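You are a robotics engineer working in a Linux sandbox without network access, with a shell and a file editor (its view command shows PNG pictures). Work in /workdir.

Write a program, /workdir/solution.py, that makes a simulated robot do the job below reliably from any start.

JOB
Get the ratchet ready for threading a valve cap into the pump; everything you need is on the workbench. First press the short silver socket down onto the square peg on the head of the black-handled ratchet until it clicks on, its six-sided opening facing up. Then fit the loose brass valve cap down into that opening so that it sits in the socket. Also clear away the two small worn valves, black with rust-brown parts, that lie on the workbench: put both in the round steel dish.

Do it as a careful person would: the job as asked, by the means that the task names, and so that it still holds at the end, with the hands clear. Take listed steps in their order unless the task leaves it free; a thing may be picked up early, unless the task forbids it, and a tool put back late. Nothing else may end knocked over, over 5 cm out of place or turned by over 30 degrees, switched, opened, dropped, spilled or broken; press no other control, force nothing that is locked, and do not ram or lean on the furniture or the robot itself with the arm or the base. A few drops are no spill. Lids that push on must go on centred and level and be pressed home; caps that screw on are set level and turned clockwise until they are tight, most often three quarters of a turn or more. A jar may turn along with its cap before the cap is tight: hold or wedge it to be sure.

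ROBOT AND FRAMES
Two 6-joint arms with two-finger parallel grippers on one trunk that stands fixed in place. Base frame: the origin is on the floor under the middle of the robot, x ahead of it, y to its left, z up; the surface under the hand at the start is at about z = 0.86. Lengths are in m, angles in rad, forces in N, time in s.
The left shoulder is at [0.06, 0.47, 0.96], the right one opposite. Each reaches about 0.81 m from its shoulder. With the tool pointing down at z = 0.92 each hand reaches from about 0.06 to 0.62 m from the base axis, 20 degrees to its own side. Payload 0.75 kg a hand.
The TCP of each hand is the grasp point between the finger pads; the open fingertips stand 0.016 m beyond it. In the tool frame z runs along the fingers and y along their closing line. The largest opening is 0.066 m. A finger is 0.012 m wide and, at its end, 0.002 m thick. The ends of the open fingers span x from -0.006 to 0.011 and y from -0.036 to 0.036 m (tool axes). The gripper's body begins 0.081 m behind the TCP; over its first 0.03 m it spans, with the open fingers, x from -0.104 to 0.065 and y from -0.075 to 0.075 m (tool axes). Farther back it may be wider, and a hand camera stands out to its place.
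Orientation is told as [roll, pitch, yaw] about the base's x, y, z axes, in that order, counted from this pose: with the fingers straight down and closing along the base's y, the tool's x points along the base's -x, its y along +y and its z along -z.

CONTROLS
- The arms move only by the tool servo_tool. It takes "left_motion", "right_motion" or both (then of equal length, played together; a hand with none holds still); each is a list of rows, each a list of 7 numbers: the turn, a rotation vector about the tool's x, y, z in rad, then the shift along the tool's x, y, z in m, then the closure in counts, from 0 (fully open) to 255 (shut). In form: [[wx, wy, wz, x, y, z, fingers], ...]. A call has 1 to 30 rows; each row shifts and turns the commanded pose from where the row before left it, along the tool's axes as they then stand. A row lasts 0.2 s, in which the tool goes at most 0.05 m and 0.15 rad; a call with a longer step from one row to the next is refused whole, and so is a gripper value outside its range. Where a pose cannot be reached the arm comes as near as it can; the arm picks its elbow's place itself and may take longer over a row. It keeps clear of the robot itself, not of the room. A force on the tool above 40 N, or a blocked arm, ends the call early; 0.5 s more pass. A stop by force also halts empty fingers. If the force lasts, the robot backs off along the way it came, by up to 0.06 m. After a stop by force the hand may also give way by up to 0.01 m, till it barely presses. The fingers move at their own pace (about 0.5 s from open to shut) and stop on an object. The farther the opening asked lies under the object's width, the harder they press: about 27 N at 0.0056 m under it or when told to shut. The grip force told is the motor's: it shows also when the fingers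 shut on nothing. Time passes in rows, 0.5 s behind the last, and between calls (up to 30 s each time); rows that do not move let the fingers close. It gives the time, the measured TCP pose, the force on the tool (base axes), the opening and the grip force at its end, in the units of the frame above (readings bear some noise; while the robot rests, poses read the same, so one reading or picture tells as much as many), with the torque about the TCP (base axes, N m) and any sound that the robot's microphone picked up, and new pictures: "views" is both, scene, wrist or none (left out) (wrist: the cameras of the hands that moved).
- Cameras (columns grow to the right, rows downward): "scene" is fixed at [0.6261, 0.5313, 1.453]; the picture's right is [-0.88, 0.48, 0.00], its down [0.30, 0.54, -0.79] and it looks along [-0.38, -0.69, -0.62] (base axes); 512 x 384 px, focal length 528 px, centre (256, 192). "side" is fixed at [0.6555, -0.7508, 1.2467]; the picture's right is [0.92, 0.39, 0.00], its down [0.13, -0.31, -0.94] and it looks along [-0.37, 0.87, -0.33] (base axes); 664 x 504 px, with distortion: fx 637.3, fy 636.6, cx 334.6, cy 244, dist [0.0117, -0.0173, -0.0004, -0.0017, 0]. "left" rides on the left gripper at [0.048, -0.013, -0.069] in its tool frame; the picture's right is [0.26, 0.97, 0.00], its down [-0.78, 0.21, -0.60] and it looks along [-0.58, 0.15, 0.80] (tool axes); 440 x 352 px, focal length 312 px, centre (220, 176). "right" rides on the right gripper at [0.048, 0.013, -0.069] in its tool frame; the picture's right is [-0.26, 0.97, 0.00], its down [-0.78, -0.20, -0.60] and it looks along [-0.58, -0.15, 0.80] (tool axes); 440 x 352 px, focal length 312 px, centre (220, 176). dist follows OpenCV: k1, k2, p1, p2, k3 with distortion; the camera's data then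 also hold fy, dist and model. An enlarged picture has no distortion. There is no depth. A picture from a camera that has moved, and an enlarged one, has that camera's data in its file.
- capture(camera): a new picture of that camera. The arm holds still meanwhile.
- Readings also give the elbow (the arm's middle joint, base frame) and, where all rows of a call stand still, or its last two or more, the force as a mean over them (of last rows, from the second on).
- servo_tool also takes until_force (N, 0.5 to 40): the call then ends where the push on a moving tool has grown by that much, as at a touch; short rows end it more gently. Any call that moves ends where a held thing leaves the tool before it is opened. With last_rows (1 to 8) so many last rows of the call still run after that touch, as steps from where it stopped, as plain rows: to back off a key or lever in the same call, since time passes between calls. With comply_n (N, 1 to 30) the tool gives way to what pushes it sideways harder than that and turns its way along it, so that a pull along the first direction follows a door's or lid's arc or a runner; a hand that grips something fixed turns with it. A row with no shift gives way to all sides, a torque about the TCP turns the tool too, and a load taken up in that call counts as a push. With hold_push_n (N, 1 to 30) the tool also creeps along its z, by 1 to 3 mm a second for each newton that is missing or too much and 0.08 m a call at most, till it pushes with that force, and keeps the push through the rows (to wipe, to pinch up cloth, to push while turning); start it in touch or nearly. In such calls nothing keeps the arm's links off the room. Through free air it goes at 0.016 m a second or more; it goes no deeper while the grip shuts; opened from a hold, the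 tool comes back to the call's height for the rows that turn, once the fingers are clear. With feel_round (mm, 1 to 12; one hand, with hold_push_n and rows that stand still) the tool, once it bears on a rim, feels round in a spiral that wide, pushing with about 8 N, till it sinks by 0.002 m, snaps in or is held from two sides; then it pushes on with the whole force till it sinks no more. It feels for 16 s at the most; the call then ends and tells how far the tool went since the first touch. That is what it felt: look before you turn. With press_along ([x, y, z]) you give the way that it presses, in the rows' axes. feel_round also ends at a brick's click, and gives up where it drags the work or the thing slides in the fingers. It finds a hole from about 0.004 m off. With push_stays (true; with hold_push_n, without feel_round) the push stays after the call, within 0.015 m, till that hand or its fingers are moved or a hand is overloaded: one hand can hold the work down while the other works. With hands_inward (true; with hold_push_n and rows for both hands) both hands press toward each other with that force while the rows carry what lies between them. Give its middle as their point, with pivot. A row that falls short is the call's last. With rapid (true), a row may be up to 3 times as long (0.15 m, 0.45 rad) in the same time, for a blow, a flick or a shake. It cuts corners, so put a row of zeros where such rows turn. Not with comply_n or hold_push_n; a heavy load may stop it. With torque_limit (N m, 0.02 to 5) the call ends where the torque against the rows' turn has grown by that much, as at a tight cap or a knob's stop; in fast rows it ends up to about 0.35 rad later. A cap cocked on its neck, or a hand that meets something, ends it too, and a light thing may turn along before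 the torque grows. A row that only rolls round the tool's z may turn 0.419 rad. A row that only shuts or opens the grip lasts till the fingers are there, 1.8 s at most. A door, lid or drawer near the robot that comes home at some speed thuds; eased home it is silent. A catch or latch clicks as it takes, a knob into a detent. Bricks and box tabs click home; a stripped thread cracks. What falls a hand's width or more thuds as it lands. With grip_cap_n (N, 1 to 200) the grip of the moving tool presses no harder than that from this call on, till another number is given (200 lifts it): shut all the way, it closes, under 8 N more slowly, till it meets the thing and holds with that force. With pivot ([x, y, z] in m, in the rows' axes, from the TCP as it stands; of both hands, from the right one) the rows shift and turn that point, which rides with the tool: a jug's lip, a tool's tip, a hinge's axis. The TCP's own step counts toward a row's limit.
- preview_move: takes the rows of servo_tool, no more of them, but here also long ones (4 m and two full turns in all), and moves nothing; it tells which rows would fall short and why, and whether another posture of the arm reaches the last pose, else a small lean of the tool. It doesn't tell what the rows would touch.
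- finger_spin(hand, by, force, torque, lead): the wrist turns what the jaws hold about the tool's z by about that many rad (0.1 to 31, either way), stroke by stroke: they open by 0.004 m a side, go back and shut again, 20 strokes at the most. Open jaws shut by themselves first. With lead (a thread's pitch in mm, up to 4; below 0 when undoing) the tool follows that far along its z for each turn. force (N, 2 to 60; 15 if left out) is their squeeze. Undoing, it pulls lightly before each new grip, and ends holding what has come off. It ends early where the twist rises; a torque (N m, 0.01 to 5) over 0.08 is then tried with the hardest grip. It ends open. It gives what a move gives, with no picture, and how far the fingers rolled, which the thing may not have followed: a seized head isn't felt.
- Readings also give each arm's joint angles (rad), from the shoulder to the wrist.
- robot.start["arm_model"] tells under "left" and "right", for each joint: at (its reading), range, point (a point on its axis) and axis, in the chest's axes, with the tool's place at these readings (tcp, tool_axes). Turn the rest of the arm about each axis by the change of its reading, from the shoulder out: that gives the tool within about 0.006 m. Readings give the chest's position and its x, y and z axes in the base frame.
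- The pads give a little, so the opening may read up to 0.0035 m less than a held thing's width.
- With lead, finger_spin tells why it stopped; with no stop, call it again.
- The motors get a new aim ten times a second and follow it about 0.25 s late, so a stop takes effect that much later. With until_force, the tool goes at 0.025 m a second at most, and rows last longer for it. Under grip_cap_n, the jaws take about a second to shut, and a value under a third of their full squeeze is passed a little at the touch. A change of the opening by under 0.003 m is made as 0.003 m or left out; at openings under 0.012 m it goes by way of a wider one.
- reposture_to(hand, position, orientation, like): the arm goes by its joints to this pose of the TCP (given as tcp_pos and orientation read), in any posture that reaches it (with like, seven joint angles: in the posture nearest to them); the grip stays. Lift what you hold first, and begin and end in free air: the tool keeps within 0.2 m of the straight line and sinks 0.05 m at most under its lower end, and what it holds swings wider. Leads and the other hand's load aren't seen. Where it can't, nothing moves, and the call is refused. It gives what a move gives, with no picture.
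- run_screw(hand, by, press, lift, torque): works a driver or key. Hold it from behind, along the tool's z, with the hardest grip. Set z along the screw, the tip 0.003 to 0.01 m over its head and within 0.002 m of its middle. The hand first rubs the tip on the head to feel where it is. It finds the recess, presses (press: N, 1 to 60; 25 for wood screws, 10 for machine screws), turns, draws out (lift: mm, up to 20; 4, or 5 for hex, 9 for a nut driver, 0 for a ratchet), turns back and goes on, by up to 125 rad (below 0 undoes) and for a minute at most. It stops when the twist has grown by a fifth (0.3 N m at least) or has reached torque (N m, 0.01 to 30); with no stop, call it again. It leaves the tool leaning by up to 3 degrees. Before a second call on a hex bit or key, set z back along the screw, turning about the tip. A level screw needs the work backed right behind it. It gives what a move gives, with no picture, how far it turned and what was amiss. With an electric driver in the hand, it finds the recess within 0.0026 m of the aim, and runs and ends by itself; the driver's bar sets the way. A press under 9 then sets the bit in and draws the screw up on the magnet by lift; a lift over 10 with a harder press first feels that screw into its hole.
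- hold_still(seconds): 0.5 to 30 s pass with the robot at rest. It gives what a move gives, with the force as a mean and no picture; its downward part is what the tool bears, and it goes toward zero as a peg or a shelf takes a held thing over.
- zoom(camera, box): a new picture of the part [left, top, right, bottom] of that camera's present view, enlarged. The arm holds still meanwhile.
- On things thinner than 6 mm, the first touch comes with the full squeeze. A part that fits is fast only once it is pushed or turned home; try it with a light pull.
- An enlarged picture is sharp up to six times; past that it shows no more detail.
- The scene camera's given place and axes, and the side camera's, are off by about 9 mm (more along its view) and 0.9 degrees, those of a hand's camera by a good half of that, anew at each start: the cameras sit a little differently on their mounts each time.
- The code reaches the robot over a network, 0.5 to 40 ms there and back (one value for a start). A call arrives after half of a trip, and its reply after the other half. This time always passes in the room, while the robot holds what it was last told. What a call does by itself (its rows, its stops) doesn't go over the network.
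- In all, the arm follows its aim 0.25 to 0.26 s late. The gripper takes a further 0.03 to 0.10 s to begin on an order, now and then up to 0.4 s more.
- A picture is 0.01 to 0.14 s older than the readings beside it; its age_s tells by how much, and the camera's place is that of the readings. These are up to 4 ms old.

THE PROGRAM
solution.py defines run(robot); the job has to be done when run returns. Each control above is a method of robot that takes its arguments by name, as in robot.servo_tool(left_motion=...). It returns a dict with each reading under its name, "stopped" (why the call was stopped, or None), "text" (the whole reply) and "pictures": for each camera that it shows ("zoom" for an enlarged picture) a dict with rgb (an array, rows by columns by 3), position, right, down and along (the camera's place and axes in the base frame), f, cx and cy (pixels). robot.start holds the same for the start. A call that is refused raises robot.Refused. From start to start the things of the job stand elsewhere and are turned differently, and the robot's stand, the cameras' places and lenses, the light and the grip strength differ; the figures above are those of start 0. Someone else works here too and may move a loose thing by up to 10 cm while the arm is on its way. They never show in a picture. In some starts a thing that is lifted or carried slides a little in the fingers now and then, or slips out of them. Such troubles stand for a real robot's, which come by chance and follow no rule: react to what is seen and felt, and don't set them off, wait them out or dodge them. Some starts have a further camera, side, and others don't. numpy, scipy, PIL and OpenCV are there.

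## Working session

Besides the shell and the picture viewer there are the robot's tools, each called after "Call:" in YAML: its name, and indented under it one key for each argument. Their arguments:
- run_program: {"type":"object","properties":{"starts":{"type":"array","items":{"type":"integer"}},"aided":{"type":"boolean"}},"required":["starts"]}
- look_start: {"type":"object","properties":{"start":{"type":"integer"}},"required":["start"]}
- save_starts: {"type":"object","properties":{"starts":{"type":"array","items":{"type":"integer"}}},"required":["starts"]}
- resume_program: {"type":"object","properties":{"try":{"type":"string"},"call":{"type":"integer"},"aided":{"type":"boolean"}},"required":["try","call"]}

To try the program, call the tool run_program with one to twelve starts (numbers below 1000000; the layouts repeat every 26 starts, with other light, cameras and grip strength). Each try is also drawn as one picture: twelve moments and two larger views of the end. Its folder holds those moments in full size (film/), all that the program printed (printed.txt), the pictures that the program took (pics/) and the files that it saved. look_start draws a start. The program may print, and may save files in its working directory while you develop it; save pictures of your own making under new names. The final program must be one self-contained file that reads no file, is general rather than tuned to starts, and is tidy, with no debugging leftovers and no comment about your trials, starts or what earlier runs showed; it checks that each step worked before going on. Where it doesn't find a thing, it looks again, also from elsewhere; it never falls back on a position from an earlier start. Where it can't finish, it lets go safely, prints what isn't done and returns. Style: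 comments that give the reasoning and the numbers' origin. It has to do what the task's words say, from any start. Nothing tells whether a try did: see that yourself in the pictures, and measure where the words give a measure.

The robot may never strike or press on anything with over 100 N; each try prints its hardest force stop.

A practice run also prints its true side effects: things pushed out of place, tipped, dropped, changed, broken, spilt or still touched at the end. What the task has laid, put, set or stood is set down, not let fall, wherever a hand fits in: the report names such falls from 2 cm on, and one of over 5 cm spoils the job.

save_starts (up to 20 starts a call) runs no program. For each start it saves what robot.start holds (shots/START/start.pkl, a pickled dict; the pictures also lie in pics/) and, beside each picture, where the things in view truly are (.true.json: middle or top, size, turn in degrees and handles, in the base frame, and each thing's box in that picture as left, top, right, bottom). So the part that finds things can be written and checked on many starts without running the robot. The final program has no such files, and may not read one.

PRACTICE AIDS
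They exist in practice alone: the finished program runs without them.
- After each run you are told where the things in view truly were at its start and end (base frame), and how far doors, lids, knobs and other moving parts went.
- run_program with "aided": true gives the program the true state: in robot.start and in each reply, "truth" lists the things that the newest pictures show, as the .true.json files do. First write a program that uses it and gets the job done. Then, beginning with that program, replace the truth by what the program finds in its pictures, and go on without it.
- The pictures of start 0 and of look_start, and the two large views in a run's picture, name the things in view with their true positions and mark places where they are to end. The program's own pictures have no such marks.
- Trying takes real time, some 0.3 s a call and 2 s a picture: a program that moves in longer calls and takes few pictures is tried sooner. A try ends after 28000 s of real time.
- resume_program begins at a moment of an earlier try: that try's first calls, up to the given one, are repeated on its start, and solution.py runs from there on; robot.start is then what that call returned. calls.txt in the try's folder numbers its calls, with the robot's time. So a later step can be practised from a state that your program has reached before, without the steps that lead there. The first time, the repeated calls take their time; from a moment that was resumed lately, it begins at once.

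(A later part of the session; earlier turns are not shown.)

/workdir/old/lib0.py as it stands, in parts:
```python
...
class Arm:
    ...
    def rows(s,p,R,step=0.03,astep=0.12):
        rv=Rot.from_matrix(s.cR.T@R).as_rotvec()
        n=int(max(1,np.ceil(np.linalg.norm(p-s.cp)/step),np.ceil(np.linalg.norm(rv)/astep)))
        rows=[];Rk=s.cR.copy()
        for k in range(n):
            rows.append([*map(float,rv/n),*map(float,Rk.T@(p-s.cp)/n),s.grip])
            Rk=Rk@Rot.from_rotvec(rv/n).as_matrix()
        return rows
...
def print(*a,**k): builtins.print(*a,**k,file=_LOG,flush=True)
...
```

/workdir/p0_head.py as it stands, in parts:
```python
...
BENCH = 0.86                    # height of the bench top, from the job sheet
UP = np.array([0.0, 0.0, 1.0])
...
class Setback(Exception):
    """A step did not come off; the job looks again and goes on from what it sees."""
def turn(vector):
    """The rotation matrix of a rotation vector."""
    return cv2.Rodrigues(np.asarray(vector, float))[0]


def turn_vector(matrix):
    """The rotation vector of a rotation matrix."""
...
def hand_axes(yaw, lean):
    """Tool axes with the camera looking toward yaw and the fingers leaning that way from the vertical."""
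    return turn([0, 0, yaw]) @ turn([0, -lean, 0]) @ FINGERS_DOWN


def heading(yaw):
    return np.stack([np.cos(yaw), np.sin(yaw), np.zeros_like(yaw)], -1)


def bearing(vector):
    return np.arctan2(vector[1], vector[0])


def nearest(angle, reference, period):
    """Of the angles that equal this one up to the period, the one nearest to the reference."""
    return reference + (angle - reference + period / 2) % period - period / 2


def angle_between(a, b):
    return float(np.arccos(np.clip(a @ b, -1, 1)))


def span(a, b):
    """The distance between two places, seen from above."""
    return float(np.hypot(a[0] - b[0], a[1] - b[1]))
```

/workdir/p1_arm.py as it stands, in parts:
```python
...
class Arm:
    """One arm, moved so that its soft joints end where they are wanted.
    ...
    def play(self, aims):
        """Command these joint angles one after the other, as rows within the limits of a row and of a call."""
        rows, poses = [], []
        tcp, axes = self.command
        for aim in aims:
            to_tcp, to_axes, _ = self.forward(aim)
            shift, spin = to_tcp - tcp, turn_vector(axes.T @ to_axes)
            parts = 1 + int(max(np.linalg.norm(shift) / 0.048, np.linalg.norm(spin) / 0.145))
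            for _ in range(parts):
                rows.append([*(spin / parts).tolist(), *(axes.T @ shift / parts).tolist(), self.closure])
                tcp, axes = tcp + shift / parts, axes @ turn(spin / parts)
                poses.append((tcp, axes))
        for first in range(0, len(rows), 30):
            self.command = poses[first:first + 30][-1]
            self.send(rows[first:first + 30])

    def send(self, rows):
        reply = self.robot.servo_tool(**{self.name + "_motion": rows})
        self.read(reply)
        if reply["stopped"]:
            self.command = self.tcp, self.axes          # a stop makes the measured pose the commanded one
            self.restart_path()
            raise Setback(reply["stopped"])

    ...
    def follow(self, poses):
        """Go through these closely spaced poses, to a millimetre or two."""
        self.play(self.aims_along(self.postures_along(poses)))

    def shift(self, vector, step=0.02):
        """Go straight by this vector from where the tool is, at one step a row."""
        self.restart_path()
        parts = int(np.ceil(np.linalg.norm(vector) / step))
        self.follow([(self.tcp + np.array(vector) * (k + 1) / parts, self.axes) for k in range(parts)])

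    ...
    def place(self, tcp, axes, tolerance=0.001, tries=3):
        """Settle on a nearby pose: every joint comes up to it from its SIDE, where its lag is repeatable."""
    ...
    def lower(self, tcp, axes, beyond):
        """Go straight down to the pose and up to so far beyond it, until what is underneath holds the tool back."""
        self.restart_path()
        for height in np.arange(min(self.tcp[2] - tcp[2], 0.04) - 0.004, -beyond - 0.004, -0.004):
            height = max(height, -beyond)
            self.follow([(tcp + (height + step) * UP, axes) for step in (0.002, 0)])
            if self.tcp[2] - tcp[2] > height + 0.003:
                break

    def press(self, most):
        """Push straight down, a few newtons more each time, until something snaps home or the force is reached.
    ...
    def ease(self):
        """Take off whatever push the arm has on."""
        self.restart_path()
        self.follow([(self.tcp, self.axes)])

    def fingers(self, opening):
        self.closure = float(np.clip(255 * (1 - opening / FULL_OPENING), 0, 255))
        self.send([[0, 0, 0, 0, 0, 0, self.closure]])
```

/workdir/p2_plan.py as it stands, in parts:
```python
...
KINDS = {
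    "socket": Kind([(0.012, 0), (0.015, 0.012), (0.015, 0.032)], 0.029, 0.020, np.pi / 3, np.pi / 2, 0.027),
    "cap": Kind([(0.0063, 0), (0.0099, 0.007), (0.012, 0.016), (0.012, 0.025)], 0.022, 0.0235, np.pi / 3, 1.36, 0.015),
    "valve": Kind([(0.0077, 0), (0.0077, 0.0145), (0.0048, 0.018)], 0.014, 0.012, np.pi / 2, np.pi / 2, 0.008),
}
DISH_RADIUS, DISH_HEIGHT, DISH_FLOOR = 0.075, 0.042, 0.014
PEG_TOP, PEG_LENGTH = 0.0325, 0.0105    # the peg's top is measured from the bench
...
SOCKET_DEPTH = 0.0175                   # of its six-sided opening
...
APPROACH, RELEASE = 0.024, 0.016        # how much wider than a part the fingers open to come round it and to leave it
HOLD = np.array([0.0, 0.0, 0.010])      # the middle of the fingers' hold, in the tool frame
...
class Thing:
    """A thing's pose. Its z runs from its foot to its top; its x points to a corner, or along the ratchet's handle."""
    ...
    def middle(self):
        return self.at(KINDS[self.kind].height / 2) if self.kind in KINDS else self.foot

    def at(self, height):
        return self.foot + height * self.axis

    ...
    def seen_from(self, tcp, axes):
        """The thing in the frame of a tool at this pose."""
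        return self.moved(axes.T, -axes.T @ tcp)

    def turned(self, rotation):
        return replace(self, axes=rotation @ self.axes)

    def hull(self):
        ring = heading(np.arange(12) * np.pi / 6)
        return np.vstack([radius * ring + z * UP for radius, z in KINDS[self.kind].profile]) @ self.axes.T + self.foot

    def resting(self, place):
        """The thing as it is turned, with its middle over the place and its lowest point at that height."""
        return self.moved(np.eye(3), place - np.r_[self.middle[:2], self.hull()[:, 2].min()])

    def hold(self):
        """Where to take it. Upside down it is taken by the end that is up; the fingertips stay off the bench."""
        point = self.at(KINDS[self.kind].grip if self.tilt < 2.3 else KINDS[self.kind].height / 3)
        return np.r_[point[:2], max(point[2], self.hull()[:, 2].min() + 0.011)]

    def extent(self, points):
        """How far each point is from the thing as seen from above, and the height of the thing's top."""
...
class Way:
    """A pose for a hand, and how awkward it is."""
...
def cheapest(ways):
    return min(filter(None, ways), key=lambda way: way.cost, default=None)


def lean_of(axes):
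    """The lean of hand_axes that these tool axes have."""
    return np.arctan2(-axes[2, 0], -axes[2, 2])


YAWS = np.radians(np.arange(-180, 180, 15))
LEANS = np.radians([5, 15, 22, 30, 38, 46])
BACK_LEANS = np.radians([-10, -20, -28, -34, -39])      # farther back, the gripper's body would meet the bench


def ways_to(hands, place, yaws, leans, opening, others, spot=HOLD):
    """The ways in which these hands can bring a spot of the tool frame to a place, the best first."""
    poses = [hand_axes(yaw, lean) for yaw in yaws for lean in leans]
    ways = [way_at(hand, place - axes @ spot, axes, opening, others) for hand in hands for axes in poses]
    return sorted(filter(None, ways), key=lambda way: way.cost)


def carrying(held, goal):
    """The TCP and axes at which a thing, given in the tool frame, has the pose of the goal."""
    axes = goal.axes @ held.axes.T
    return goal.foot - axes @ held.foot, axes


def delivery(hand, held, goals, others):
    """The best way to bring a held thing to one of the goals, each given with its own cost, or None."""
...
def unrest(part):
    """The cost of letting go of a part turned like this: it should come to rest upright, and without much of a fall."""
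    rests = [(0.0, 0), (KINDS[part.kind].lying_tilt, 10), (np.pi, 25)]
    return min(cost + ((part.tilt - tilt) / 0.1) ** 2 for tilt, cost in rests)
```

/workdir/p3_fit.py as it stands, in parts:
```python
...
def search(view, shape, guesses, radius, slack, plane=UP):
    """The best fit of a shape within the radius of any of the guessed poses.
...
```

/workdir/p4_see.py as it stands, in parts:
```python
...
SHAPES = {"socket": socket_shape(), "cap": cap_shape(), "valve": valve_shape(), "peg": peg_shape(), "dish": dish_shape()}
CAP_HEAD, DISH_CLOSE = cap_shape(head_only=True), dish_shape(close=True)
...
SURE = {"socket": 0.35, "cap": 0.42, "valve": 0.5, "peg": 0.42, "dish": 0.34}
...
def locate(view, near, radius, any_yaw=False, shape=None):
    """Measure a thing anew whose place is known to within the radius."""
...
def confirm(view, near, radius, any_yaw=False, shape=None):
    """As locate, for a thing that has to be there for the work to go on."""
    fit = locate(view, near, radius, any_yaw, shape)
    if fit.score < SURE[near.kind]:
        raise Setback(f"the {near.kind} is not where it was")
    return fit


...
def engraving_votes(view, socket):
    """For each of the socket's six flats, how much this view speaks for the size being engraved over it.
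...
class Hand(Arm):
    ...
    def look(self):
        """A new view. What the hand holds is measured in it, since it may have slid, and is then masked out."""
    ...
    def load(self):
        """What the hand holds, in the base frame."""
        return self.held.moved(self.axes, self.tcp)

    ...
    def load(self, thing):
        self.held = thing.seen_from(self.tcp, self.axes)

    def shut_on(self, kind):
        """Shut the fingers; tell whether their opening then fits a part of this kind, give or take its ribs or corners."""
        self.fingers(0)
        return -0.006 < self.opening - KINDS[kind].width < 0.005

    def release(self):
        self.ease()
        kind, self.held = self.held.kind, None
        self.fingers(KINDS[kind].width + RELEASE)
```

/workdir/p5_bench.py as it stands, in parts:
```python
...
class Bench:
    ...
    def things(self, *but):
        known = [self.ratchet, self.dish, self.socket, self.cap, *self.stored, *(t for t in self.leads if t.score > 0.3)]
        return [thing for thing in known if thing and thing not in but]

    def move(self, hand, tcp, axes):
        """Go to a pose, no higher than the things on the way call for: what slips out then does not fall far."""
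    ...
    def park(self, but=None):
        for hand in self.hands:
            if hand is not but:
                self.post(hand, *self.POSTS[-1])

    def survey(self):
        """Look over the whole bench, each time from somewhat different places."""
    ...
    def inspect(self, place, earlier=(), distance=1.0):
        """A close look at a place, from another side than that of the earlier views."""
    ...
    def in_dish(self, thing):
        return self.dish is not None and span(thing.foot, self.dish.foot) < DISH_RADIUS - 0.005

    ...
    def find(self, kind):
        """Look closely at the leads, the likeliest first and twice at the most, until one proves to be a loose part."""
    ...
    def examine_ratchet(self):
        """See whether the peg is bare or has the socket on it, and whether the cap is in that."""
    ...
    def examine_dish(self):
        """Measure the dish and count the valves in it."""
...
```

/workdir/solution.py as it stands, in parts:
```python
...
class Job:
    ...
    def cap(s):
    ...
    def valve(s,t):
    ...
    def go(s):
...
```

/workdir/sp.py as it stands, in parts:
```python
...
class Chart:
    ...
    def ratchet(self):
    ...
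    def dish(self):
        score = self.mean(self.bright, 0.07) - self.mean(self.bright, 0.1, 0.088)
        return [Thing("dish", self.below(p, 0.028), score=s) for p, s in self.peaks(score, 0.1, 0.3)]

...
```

```bash
cd /workdir && cat > p6_job.py <<'E'
# ---------------------------------------------------------------- handling parts

class Handler(Bench):
    """Takes parts up and sets them down."""

    SPOTS = np.array([[x, y, BENCH] for x in np.arange(0.31, 0.48, 0.02) for y in np.arange(-0.32, 0.33, 0.02)])

    def grasps(self, part):
        """The ways to take a part, the best first: across it if it lies, and a cap by its flats."""
        if 0.7 < part.tilt < 2.4:
            yaws = bearing(part.axis) + np.array([0, np.pi])
        else:
            yaws = part.yaw + np.arange(6) * np.pi / 3 if part.kind == "cap" else YAWS
        leans = LEANS[LEANS > -0.2] if part.tilt < 0.7 else LEANS
        return ways_to(self.hands, part.hold(), yaws, leans, KINDS[part.kind].width + APPROACH, self.things(part))

    def fetch(self, find, goals, but=(), leans=(-1, 1)):
        """Take up the part that find gives, in a way that can bring it to one of its goals; return the hand.

        If there is no good way, because the part has fallen over or is too far off, it is first set down anew.
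        """
        for detours in range(4):
            part = find()
            ways, direct, tried = self.grasps(part), None, set()
            for way in ways:
                # The goals come in several yaws, so that of the ways with one hand and lean only the best counts.
                lean = round(lean_of(way.axes), 2)
                if leans[0] < lean < leans[1] and (way.hand, lean) not in tried and not (direct and way.cost > direct.cost):
                    tried.add((way.hand, lean))
                    end = delivery(way.hand, part.seen_from(way.tcp, way.axes), goals(part), self.things(part, *but))
                    direct = cheapest([direct, end and replace(way, cost=way.cost + end.cost)])
            detour = cheapest(replace(way, cost=way.cost + 4 + 10 * detours + min(
                unrest(part.turned(hand_axes(0, lean) @ way.axes.T)) for lean in LEANS)) for way in ways)
            way = cheapest([direct, detour])
            log('fetch', brief(part), 'direct', way_text(direct), 'detour', way_text(detour))  #D
            if not way:
                raise Setback(f"the {part.kind} is out of reach")
            self.grasp(way, part)
            if way is direct:
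                return way.hand
            self.set_aside(way.hand)
        raise Setback("a part cannot be brought into a good place")

    def grasp(self, way, part):
        """Come down along the fingers, looking and correcting on the way; shut; lift; see how the part is held."""
        hand, tcp, axes, kind = way.hand, way.tcp, way.axes, part.kind
        back = 0.04 * axes[:, 2] / axes[2, 2]

        def aim(radius):
            nonlocal part, tcp, axes
            seen = confirm(hand.look(), part, radius)
            if kind == "cap" or part.tilt > 0.7:
                axes = turn(turn_vector(seen.axes @ part.axes.T)[2] * UP) @ axes
            before, part, tcp = tcp, seen, seen.hold() - axes @ HOLD
            return np.linalg.norm(tcp - before)

        self.park(but=hand)
        hand.fingers(KINDS[kind].width + APPROACH)
        self.move(hand, tcp + back, axes)
        if aim(0.025) > 0.01:
            hand.follow([(tcp + back, axes)])
            aim(0.01)
        hand.follow([(tcp + share * back, axes) for share in (1, 0.7, 0.4, 0.1)])
        hand.place(tcp, axes, 0.0015, 2)
        if aim(0.006) > 0.0015:
            hand.place(tcp, axes, 0.0015, 2)
        hand.fingers(0)
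        log('  opening', hand.opening)  #D
        if not -0.006 < hand.opening - KINDS[kind].width < 0.005:       # ribs and corners make a few millimetres
            hand.fingers(KINDS[kind].width + APPROACH)
            raise Setback(f"the fingers did not close on the {kind}")
        hand.load = part
        if kind == "socket":
            self.socket = None
        if kind == "cap":
            self.cap = None
        hand.shift(0.012 * UP, 0.004)
        hand.look()

    def set_down(self, way):
        """From above the goal, lower what the hand holds until it rests, and let go."""
        way.hand.shift(way.tcp + 0.008 * UP - way.hand.tcp, 0.012)
        way.hand.lower(way.tcp, way.axes, 0.005)
        way.hand.release()

    def set_aside(self, hand):
        """Put what the hand holds on a free spot: upright if the wrist allows, and within reach of the next step."""
        others = self.things()
        gaps = np.min([thing.extent(self.SPOTS)[0] for thing in others], axis=0)
        free = [not self.in_dish(Thing("spot", spot)) for spot in self.SPOTS] & (gaps > 0.03)
        costs = ((0.06 - gaps).clip(0) / 0.015) ** 2 + (np.hypot(*(self.SPOTS - hand.tcp)[:, :2].T) / 0.3) ** 2
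        target = (self.dish if hand.held.kind == "valve" else self.ratchet).foot
        finishers = [other for other in self.hands if span(other.shoulder, target) < 0.6] or self.hands
        goals = []
        for lean in LEANS:
            part = hand.held.turned(hand_axes(0, lean))
            # Standing a part up takes a steep lean, for which it has to be well within the arm's reach.
            takers, reach = (finishers, 0.54) if part.tilt < 0.7 else ([hand], 0.42)
            excess = np.min([np.hypot(*(self.SPOTS - taker.shoulder)[:, :2].T) for taker in takers], axis=0) - reach
            total = unrest(part) + costs + (excess.clip(0) / 0.03) ** 2
            goals += [(total[spot], part.turned(turn(yaw * UP)).resting(self.SPOTS[spot]))
                      for spot in np.flatnonzero(free)[np.argsort(total[free])[:40:2]] for yaw in YAWS[::2]]
        way = delivery(hand, hand.held, goals, others)
        if not way:
            raise Setback("there is no room to set a part down")
        log('aside', way_text(way), brief(way.goal))  #D
        self.move(hand, way.tcp + 0.02 * UP, way.axes)
        hand.look()
        goal = hand.load.resting(np.r_[way.goal.middle[:2], BENCH])
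        self.set_down(Way(hand, *carrying(hand.held, goal), 0.0))
        self.leads.append(Thing(goal.kind, np.r_[goal.middle[:2], BENCH], score=1.1))

    def let_go(self):
        """After a setback, set down whatever a hand still holds."""
        for hand in self.hands:
            for tries_left in (2, 1, 0):
                try:
                    if hand.held:
                        hand.fingers(0)
                    if not hand.held or hand.opening < 0.004:
                        hand.held = None
                    elif hand.held.kind == "socket" and hand.clicked:
                        hand.release()
                    elif tries_left:
                        self.set_aside(hand)
                    else:
                        hand.lower(hand.tcp - (hand.load.hull()[:, 2].min() - BENCH) * UP, hand.axes, 0.005)
                        hand.release()
                except Setback as setback:
                    print(f"While letting go: {setback}.")

    def line_up(self, hand, target, pose):
        """Bring what the hand holds to a few millimetres over the peg or the socket; return that as it is seen there.

        pose gives the TCP and axes for a height over the target. The load hides most of what is under it, so the
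        target is first measured from 3 cm aside; the look from straight above then only trims the result.
        """
        for side in (1, 1, -1, -1):
            tcp, axes = pose(target, 0.011)
            self.move(hand, tcp + 0.03 * side * hand.mirror * heading(bearing(axes[:, 1])), axes)
            seen = locate(hand.look(), target, 0.025, any_yaw=True)
            if seen.score > SURE[seen.kind] and hand.held.score:
                moved, target = span(seen.foot, target.foot), seen
                if moved < 0.012:
                    break
        else:
            raise Setback(f"the {target.kind} and what the hand holds are not both to be seen")
        hand.follow([pose(target, 0.009)])
        hand.place(*pose(target, 0.005), tries=1)
        view = hand.look()
        seen = search(view, SHAPES[target.kind], [target], 0.004, [0.002, 0.002, 0.002, 0.02, 0.02, 0.03])
        show('trim', view, seen, target)  #D
        target = seen if seen.score > 0.25 else target
        hand.place(*pose(target, 0.003))
        return target


# ---------------------------------------------------------------- the job

class Job(Handler):
    ATTEMPTS = 7

    def __init__(self, robot):
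        super().__init__(robot)
        self.keys = []          # the socket's flats, as angles from its x, by how likely each is over a side of its square hole
        self.refits = 0

    def persist(self, task):
        """Work at a task, with a fresh look round after each setback; tell whether it is done."""
        for attempt in range(self.ATTEMPTS):
            try:
                if attempt or not self.surveys:
                    self.survey()
                task()
                return True
            except Setback as setback:
                print(f"Looking again: {setback}.")
                log('SETBACK', setback)  #D
                self.let_go()
        return False

    def prepare_ratchet(self):
        for _ in range(6):
            self.examine_ratchet()
            if not (self.socket and any(hand.clicked for hand in self.hands)):
                self.mount_socket()
            elif not self.cap_sits():
                self.seat_cap()
            else:
                return
        raise Setback("the ratchet is still not ready")

    def clear_valves(self):
        for _ in range(4):
            self.examine_dish()
            if len(self.stored) >= 2:
                return
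            self.store_valve()
        raise Setback("the valves are still not both in the dish")

    def find_socket(self):
        """The socket, with its key read if it stands: only two of its six flats line up with its square hole."""
        socket, view = (self.socket, None) if self.socket else self.find("socket")
        views, votes = [view] if view else [], engraving_votes(view, socket) if view else np.zeros(6)
        while socket.tilt < 0.7 and votes.max() < 1.5 and len(views) < 3:
            views.append(self.inspect(socket.foot, views))
            socket = confirm(views[-1], socket, 0.03)
            votes += engraving_votes(views[-1], socket)
        log('  votes', votes.round(1))  #D
        self.keys = (np.argsort(-np.maximum(votes[:3], votes[3:])) + 0.5) * np.pi / 3
        self.socket = self.socket and socket
        return socket

    def mount_socket(self):
        """Take the socket, from the bench or from where it sits loose on the peg, and press it on until it clicks."""
        self.peg = self.peg or Thing("peg", self.ratchet.foot)

        def goals(socket, rank=0):
            yaws = np.arange(4) * np.pi / 2 - self.keys[rank] if socket.tilt < 0.7 else []
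            return [(0, Thing("socket", self.peg.at(PEG_TOP), self.peg.axes @ turn(yaw * UP))) for yaw in yaws]

        # The hand leans a further 20 degrees for the fitting, which the wrist allows only from a modest lean.
        hand = self.fetch(self.find_socket, goals, [self.ratchet], leans=(0.14, 0.42))
        for rank in (0, 0, 1, 2):
            way = delivery(hand, hand.held, goals(hand.load, rank), self.things(self.ratchet))
            if not way or not -0.05 < lean_of(way.axes) < 0.55:
                raise Setback("the socket has turned too far in the fingers")
            log('thread', rank, way_text(way))  #D
            hand.clicked = False
            if self.thread_socket(hand, self.keys[rank], way.goal.yaw):
                hand.press(33)      # the catch takes 19 to 27 N
            if hand.clicked:
                self.socket = hand.load
                hand.release()
                return
            hand.ease()
            hand.shift((self.peg.at(PEG_TOP + 0.01)[2] - hand.load.foot[2]) * UP, 0.003)
        raise Setback("the socket does not go onto the peg")

    def thread_socket(self, hand, key, yaw):
        """Work the socket's hole onto the peg; tell whether it has gone in.

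        The fit is too close to be aimed at. So the socket is tilted toward the robot and slid outward along the
        peg's diagonal, until the peg's near corner catches in the hole's, which centres it; then it is righted.
        """
        tilt, stroke = 0.35, 0.0042
        outward = nearest(self.peg.yaw + np.pi / 4, bearing(self.peg.foot - hand.shoulder), np.pi / 2)

        def pose(peg, height, along=-stroke, share=1.0):
            diagonal = nearest(np.pi / 4, outward - peg.yaw, np.pi / 2)
            axes = turn(-share * tilt * heading(diagonal + np.pi / 2)) @ turn(nearest(-key, yaw - peg.yaw, np.pi / 2) * UP)
            foot = peg.at(PEG_TOP + height) + along * peg.axes @ heading(diagonal)
            return carrying(hand.held, Thing("socket", foot, peg.axes @ axes))

        self.peg = peg = self.line_up(hand, self.peg, pose)
        self.ratchet = replace(self.ratchet, foot=np.r_[peg.foot[:2], BENCH])
        trace('hover', hand, peg, PEG_TOP, outward)  #D
        hand.follow([pose(peg, height) for height in (0.001, -0.0015, -0.003)])     # 3 mm too deep makes a light push
        for part in np.arange(-2, 4).reshape(2, 3) / 3:
            hand.follow([pose(peg, -0.003, along) for along in stroke * part])
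        trace('slid', hand, peg, PEG_TOP, outward)  #D
        on_top = hand.load.foot[2]
        for part in np.arange(11, -1, -1).reshape(4, 3) / 12:
            hand.follow([pose(peg, -0.008 + 0.005 * share, stroke, share) for share in part])
        trace('righted', hand, peg, PEG_TOP, outward)  #D
        return hand.load.foot[2] < on_top - 0.0025

    def cap_sits(self):
        """Whether the cap is down in the socket and straight. One that is only a little cocked is refitted once."""
        if not self.cap:
            return False
        depth = (self.socket.at(KINDS["socket"].height) - self.cap.foot) @ self.socket.axis
        tilt = angle_between(self.cap.axis, self.socket.axis)
        log('  cap depth', mm(depth), 'tilt', round(np.degrees(tilt)))  #D
        return depth > 0.012 and tilt < (0.2 if self.refits < 2 else 0.3)

    def seat_cap(self):
        """Take the cap, from the bench or from where it has caught on the socket, and lower it into the socket."""
        self.refits += 1
        rim = KINDS["socket"].height

        def goals(cap):
            yaws = np.arange(6) * np.pi / 3 if cap.tilt < 0.7 else []
            return [(0, Thing("cap", self.socket.at(rim), self.socket.axes @ turn(yaw * UP))) for yaw in yaws]

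        def pose(socket, height):
            axes = socket.axes @ turn(nearest(0, way.goal.yaw - socket.yaw, np.pi / 3) * UP)
            return carrying(hand.held, Thing("cap", socket.at(rim + height), axes))

        hand = self.fetch(lambda: self.cap or self.find("cap")[0], goals, [self.ratchet, self.socket])
        for _ in range(3):
            way = delivery(hand, hand.held, goals(hand.load), self.things(self.ratchet, self.socket))
            if not way or not -0.2 < lean_of(way.axes) < 0.85:
                raise Setback("the cap has turned too far in the fingers")
            log('seat', way_text(way))  #D
            self.socket = self.line_up(hand, self.socket, pose)
            trace('hover', hand, self.socket, rim, 0)  #D
            hand.lower(*pose(self.socket, -SOCKET_DEPTH), 0.002)
            trace('down', hand, self.socket, rim, 0)  #D
            # The cap's shoulder would catch on the rim at 7 mm; past 10 mm it is in.
            if hand.load.foot[2] < self.socket.at(rim - 0.01)[2]:
                self.cap = hand.load
                hand.release()
                return
            hand.ease()
            hand.shift(0.018 * UP, 0.004)
        raise Setback("the cap does not go into the socket")

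    def store_valve(self):
        # Spots 25 mm from the middle leave room for the fingers, both toward the wall and toward the other valve.
        spots = np.r_[self.dish.foot[:2], BENCH + DISH_FLOOR] + 0.025 * heading(np.arange(6) * np.pi / 3)
        spots = [spot for spot in spots if all(span(spot, valve.foot) > 0.02 for valve in self.stored)]

        def goals(valve):
            return [(sum((0.02 / span(spot, other.foot)) ** 2 * 10 for other in self.stored),
                     valve.turned(turn(yaw * UP)).resting(spot)) for spot in spots for yaw in YAWS[::2]]

        hand = self.fetch(lambda: self.find("valve")[0], goals)
        way = delivery(hand, hand.held, goals(hand.load), self.things())
        if not way:
            raise Setback("the dish is out of reach")
        log('store', way_text(way), brief(way.goal))  #D
        self.move(hand, way.tcp + 0.04 * UP, way.axes)
        moved = (confirm(hand.look(), self.dish, 0.025, shape=DISH_CLOSE).foot - self.dish.foot) * [1, 1, 0]
        hand.follow([(way.tcp + moved + 0.04 * UP, way.axes)])
        self.set_down(replace(way, tcp=way.tcp + moved))


def run(robot):
    job = Job(robot)
    ready = job.persist(job.prepare_ratchet)
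    cleared = job.persist(job.clear_valves)
    ready = ready and job.persist(job.prepare_ratchet)      # the valves were taken from close by: see that all still holds
    job.persist(job.park)
    if not ready:
        print("Not done: " + ("the cap is not in the socket." if any(hand.clicked for hand in job.hands)
                              else "the socket is not on the ratchet, and so the cap is not in it."))
    if not cleared:
        print(f"Not done: only {len(job.stored)} of the two valves seen in the dish.")
    if ready and cleared:
        print("Done: the socket has clicked on, the cap sits in it, and both valves are in the dish.")
E
cat > d2_dev.py <<'E'

import builtins, pickle, time, traceback
_LOG=open('log.txt','w')
NOW={'clock':0,'truth':None}
def log(*a): builtins.print('%5.0f'%NOW['clock'],*a,file=_LOG,flush=True)
np.set_printoptions(legacy='1.25',suppress=True,linewidth=200)
def mm(v): return (np.array(v)*1e3).round(1)
NM={'socket':'wrench socket','cap':'brass valve cap','valve':'worn valve','dish':'steel parts dish','peg':'ratchet wrench drive','ratchet':'ratchet wrench drive'}
DATA=[]
def brief(t): return '%s(%.0f,%.0f,%.0f t%.0f y%.0f s%.2f)'%(t.kind,*t.foot[:2]*1e3,(t.foot[2]-BENCH)*1e3,np.degrees(t.tilt),np.degrees(t.yaw),t.score)
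def way_text(w): return w and '[%s yaw %.0f lean %.0f cost %.1f]'%(w.hand.name,np.degrees(bearing(w.axes[:,1])-np.pi/2),np.degrees(lean_of(w.axes)),w.cost)
def keep(hand,reply):
    NOW['truth']=reply.get('truth');p=dict(reply['pictures'][hand.name])
    DATA.append(dict(tag='',arm=hand.name,pic=p,tcp=hand.tcp,axes=hand.axes,opening=hand.opening,truth=reply.get('truth'),clock=NOW['clock'],fits=[],hand=hand,held=hand.held and (hand.held.kind,hand.held.foot,hand.held.axes)))
    DATA[-1]['seen']=hand.fingers_seen and (hand.fingers_seen.foot,hand.fingers_seen.axes)
def true(kind,near):
    l=[t for t in NOW['truth'] or [] if t['name']==NM[kind]]
    return min(l,key=lambda t:span(t['centre'],near),default=None)
def show(tag,view,fit,prior,shape=None):
    if fit.kind=='dish' and shape is None and fit.score<0.3: return
    t=true(fit.kind,fit.foot);x=''
    if t:
        c=np.array(t['centre']);m=fit.middle if fit.kind in KINDS else fit.at(0.027 if fit.kind=='peg' else 0.021)
        x='| off true %s tilt %s'%(mm(m-c).round(),t.get('tilt'))
    log('   #%d'%(len(DATA)-1),tag,brief(fit),'d',mm(fit.foot-prior.foot),x)
    DATA[-1]['fits'].append((tag,fit.kind,fit.foot,fit.axes,fit.score,prior.foot,prior.axes,'head' if shape is CAP_HEAD else 'close' if shape is DISH_CLOSE else None))
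def trace(tag,hand,target,top,outward):
    e=hand.load.foot-target.at(top);U=heading(outward);x=''
    NOW['truth']=NOW.get('last');a,b=true(hand.held.kind,hand.tcp),true(target.kind,hand.tcp)
    if a and b:
        d=np.array(a['centre'])-KINDS[hand.held.kind].height/2*hand.load.axis-np.array(b['centre'])-(0.0055 if target.kind=='peg' else 0.016)*UP
        x='| true along %.0f across %.0f z %.0f tilt %s yaw %.0f'%(d@U*1e3,d@np.cross(UP,U)*1e3,d[2]*1e3,a.get('tilt'),nearest(a['yaw']-(5.5+b['now']+(true('wrench',hand.tcp) or {'yaw':-90})['yaw']+90 if target.kind=='peg' else b['yaw']),0,90 if target.kind=='peg' else 60))
    log('    ',tag,'along %.1f across %.1f z %.1f'%(e@U*1e3,e@np.cross(UP,U)*1e3,e[2]*1e3),hand.force,x)
NM['wrench']='ratchet wrench'
_read=Arm.read
def read(self,reply):
    NOW['clock']=reply['clock'];NOW['last']=reply.get('truth')
    if 'heard' in reply['text']: log('     HEARD',reply['text'][reply['text'].index('heard'):][:60].split('\n')[0])
    _read(self,reply)
Arm.read=read
_run=run
def run(robot):
    try: _run(robot)
    except Exception:
        log(traceback.format_exc()[-900:]);print('CRASH')
    log('END cpu %.0f'%time.process_time())
    for d in DATA:
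        h=d.pop('hand');d['pic']['png']=cv2.imencode('.png',d['pic'].pop('rgb'))[1]
        if not d['seen']: d['seen']=(h.fingers_seen.foot,h.fingers_seen.axes)
    pickle.dump(DATA,open('data.pkl','wb'))
E
python3 - <<'E'
s=open('/workdir/p2_plan.py').read()
s=s.replace('''LEANS = np.radians([5, 15, 22, 30, 38, 46])
BACK_LEANS = np.radians([-10, -20, -28, -34, -39])      # farther back, the gripper's body would meet the bench
''','''LEANS = np.radians([-39, -34, -28, -20, -10, 5, 15, 22, 30, 38, 43, 48])    # beyond these the gripper's body meets the bench
''')
open('/workdir/p2_plan.py','w').write(s)
s=open('/workdir/p4_see.py').read()
old=s[s.index("    def shut_on"):s.index("    def release")]
s=s.replace(old,'')
open('/workdir/p4_see.py','w').write(s)
s=open('/workdir/p1_arm.py').read()
s=s.replace('''        reply = self.robot.servo_tool(**{self.name + "_motion": rows})
        self.read(reply)
''','''        try:
            reply = self.robot.servo_tool(**{self.name + "_motion": rows})
        except self.robot.Refused as refusal:
            raise Setback(f"a move was refused ({refusal})") from refusal
        self.read(reply)
''')
s=s.replace('''            self.command = poses[first:first + 30][-1]
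            self.send(rows[first:first + 30])
''','''            self.send(rows[first:first + 30])
            self.command = poses[first:first + 30][-1]
''')
s=s.replace("min(self.tcp[2] - tcp[2], 0.04) - 0.004","self.tcp[2] - tcp[2] - 0.004")
open('/workdir/p1_arm.py','w').write(s)
E
cat > dev.sh <<'E'
#!/bin/bash
cat p0_head.py p1_arm.py p2_plan.py p3_fit.py p4_see.py p5_bench.py p6_job.py d2_dev.py > solution.py
python3 -m pyflakes solution.py 2>/dev/null || python3 -m py_compile solution.py
E
chmod +x dev.sh; ./dev.sh; python3 -c "import pyflakes" ; python3 --version
```

```text
Python 3.13.15Traceback (most recent call last):
  File "<string>", line 1, in <module>
    import pyflakes
ModuleNotFoundError: No module named 'pyflakes'
```

Call:
run_program:
  starts: [0,2]
  aided: true

```text
start 0: the program ran to its end; ended at 414 s after 309 calls; force stops 0; side effects: socket tipped; picture: runs/030_start0/film.png
truly, at the start (base frame, m): ratchet wrench drive middle [0.36, 0.042, 0.887], turned to -0.0 degrees (shut 0.0, open 360.0); brass valve cap middle [0.516, 0.066, 0.873], turned -172.0 degrees; wrench socket middle [0.417, 0.13, 0.876], turned -42.0 degrees; worn valve middle [0.41, -0.048, 0.869], turned 50.0 degrees; steel parts dish middle [0.414, -0.218, 0.881], turned -31.0 degrees; worn valve middle [0.412, 0.04, 0.869], turned -33.0 degrees; ratchet wrench middle [0.36, 0.153, 0.874], turned -90.0 degrees; ratchet wrench reversing dial middle [0.36, 0.042, 0.863], turned to -0.0 degrees (shut 0.0, open 40.0); coupler sleeve middle [0.618, 0.218, 1.209], slid to -0.0 (shut 0.0, open 0.005); wheel middle [0.593, -0.084, 0.962], turned to -0.0 degrees (shut 0.0, open 360.0); off button middle [0.616, -0.112, 1.194], slid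 to -0.0 (shut 0.0, open 0.004); on button middle [0.616, -0.112, 1.214], slid to -0.0 (shut 0.0, open 0.004); flat screwdriver middle [0.552, 0.467, 0.87], turned 1.0 degrees; pressure knob middle [0.689, 0.218, 1.279], turned to 0.0 degrees (shut 0.0, open 330.0); warning tag middle [0.689, -0.256, 1.099], turned to -0.0 degrees (shut 0.0, open 80.0)
truly, at the end (base frame, m): ratchet wrench drive middle [0.36, 0.042, 0.887], turned to -0.0 degrees (shut 0.0, open 360.0); brass valve cap middle [0.516, 0.066, 0.873], turned -172.0 degrees; wrench socket middle [0.324, 0.093, 0.875], turned -64.0 degrees; worn valve middle [0.435, -0.197, 0.883], turned 56.0 degrees; steel parts dish middle [0.414, -0.218, 0.881], turned -31.0 degrees; worn valve middle [0.403, -0.242, 0.883], turned -88.0 degrees; ratchet wrench middle [0.36, 0.153, 0.874], turned -90.0 degrees; coupler sleeve middle [0.618, 0.218, 1.209], slid to -0.0 (shut 0.0, open 0.005); ratchet wrench reversing dial middle [0.36, 0.042, 0.863], turned to 0.0 degrees (shut 0.0, open 40.0); flat screwdriver middle [0.552, 0.467, 0.87], turned 1.0 degrees; off button middle [0.616, -0.112, 1.194], slid to -0.0 (shut 0.0, open 0.004); on button middle [0.616, -0.112, 1.214], slid to -0.0 (shut 0.0, open 0.004); torque setting grip middle [0.449, 0.559, 0.874], turned to 0.0 degrees (shut 0.0, open 300.0); wheel middle [0.593, -0.084, 0.962], turned to -0.0 degrees (shut 0.0, open 360.0); warning tag middle [0.689, -0.256, 1.099], turned to -0.0 degrees (shut 0.0, open 80.0)
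truly, parts that move: ratchet wrench drive turns from 0 (shut) to 360 (open) degrees: -0 at the start, -0 to -0 on the way, -0 at the end; ratchet wrench reversing dial turns from 0 (shut) to 40 (open) degrees: -0 at the start, -0 to -0 on the way, 0 at the end; coupler sleeve slides from 0 (shut) to 5 (open) mm: -0 at the start, -0 to -0 on the way, -0 at the end; wheel turns from 0 (shut) to 360 (open) degrees: -0 at the start, -0 to -0 on the way, -0 at the end; off button slides from 0 (shut) to 4 (open) mm: -0 at the start, -0 to -0 on the way, -0 at the end; on button slides from 0 (shut) to 4 (open) mm: -0 at the start, -0 to -0 on the way, -0 at the end; pressure knob turns from 0 (shut) to 330 (open) degrees: 0 at the start, 0 to 0 on the way, 0 at the end; warning tag turns from 0 (shut) to 80 (open) degrees: -0 at the start, -0 to -0 on the way, -0 at the end
Looking again: no loose socket is to be seen.
Looking again: no loose socket is to be seen.
Looking again: no loose socket is to be seen.
Looking again: no loose socket is to be seen.
Looking again: no loose socket is to be seen.
Looking again: no loose socket is to be seen.
Looking again: the peg and what the hand holds are not both to be seen.
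Looking again: no loose valve is to be seen.
Not done: the socket is not on the ratchet, and so the cap is not in it.

start 2: the program ran to its end; ended at 267 s after 218 calls; force stops 0; side effects: none; picture: runs/030_start2/film.png
truly, at the start (base frame, m): ratchet wrench drive middle [0.31, -0.008, 0.887], turned to -0.0 degrees (shut 0.0, open 360.0); brass valve cap middle [0.401, 0.074, 0.873], turned 63.0 degrees; wrench socket middle [0.46, 0.225, 0.876], turned -172.0 degrees; worn valve middle [0.343, -0.071, 0.869], turned 104.0 degrees; steel parts dish middle [0.436, -0.203, 0.881], turned -138.0 degrees; worn valve middle [0.39, 0.117, 0.869], turned -7.0 degrees; ratchet wrench middle [0.31, 0.103, 0.874], turned -90.0 degrees; wheel middle [0.543, -0.134, 0.962], turned to -0.0 degrees (shut 0.0, open 360.0); off button middle [0.566, -0.162, 1.194], slid to -0.0 (shut 0.0, open 0.004); on button middle [0.566, -0.162, 1.214], slid to -0.0 (shut 0.0, open 0.004); coupler sleeve middle [0.568, 0.168, 1.209], slid to -0.0 (shut 0.0, open 0.005); relief valve middle [0.63, 0.011, 1.144], turned 0.0 degrees; brass blanking plug middle [0.635, 0.033, 1.208], turned 0.0 degrees; flat screwdriver middle [0.502, 0.418, 0.87], turned 1.0 degrees; pressure knob middle [0.639, 0.168, 1.279], turned to 0.0 degrees (shut 0.0, open 330.0); warning tag middle [0.639, -0.305, 1.099], turned to -0.0 degrees (shut 0.0, open 80.0)
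truly, at the end (base frame, m): ratchet wrench drive middle [0.31, -0.008, 0.887], turned to 0.8 degrees (shut 0.0, open 360.0); brass valve cap middle [0.31, -0.006, 0.91], turned 67.0 degrees; wrench socket middle [0.31, -0.008, 0.898], turned -172.0 degrees; worn valve middle [0.442, -0.189, 0.883], turned 105.0 degrees; steel parts dish middle [0.436, -0.203, 0.881], turned -138.0 degrees; worn valve middle [0.418, -0.228, 0.883], turned -26.0 degrees; ratchet wrench middle [0.31, 0.103, 0.874], turned -90.0 degrees; off button middle [0.566, -0.162, 1.194], slid to -0.0 (shut 0.0, open 0.004); on button middle [0.566, -0.162, 1.214], slid to -0.0 (shut 0.0, open 0.004); coupler sleeve middle [0.568, 0.168, 1.209], slid to -0.0 (shut 0.0, open 0.005); wheel middle [0.543, -0.134, 0.962], turned to -0.0 degrees (shut 0.0, open 360.0); warning tag middle [0.639, -0.305, 1.099], turned to -0.0 degrees (shut 0.0, open 80.0); pressure knob middle [0.639, 0.168, 1.279], turned to 0.0 degrees (shut 0.0, open 330.0)
truly, parts that move: ratchet wrench drive turns from 0 (shut) to 360 (open) degrees: -0 at the start, -0 to 0.9 on the way, 0.8 at the end; wheel turns from 0 (shut) to 360 (open) degrees: -0 at the start, -0 to -0 on the way, -0 at the end; off button slides from 0 (shut) to 4 (open) mm: -0 at the start, -0 to -0 on the way, -0 at the end; on button slides from 0 (shut) to 4 (open) mm: -0 at the start, -0 to -0 on the way, -0 at the end; coupler sleeve slides from 0 (shut) to 5 (open) mm: -0 at the start, -0 to -0 on the way, -0 at the end; pressure knob turns from 0 (shut) to 330 (open) degrees: 0 at the start, 0 to 0 on the way, 0 at the end; warning tag turns from 0 (shut) to 80 (open) degrees: -0 at the start, -0 to -0 on the way, -0 at the end; torque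 setting grip turns from 0 (shut) to 300 (open) degrees: 0 at the start, 0 to 0 on the way, 0 at the end
Looking again: the fingers did not close on the cap.
Done: the socket has clicked on, the cap sits in it, and both valves are in the dish.
```

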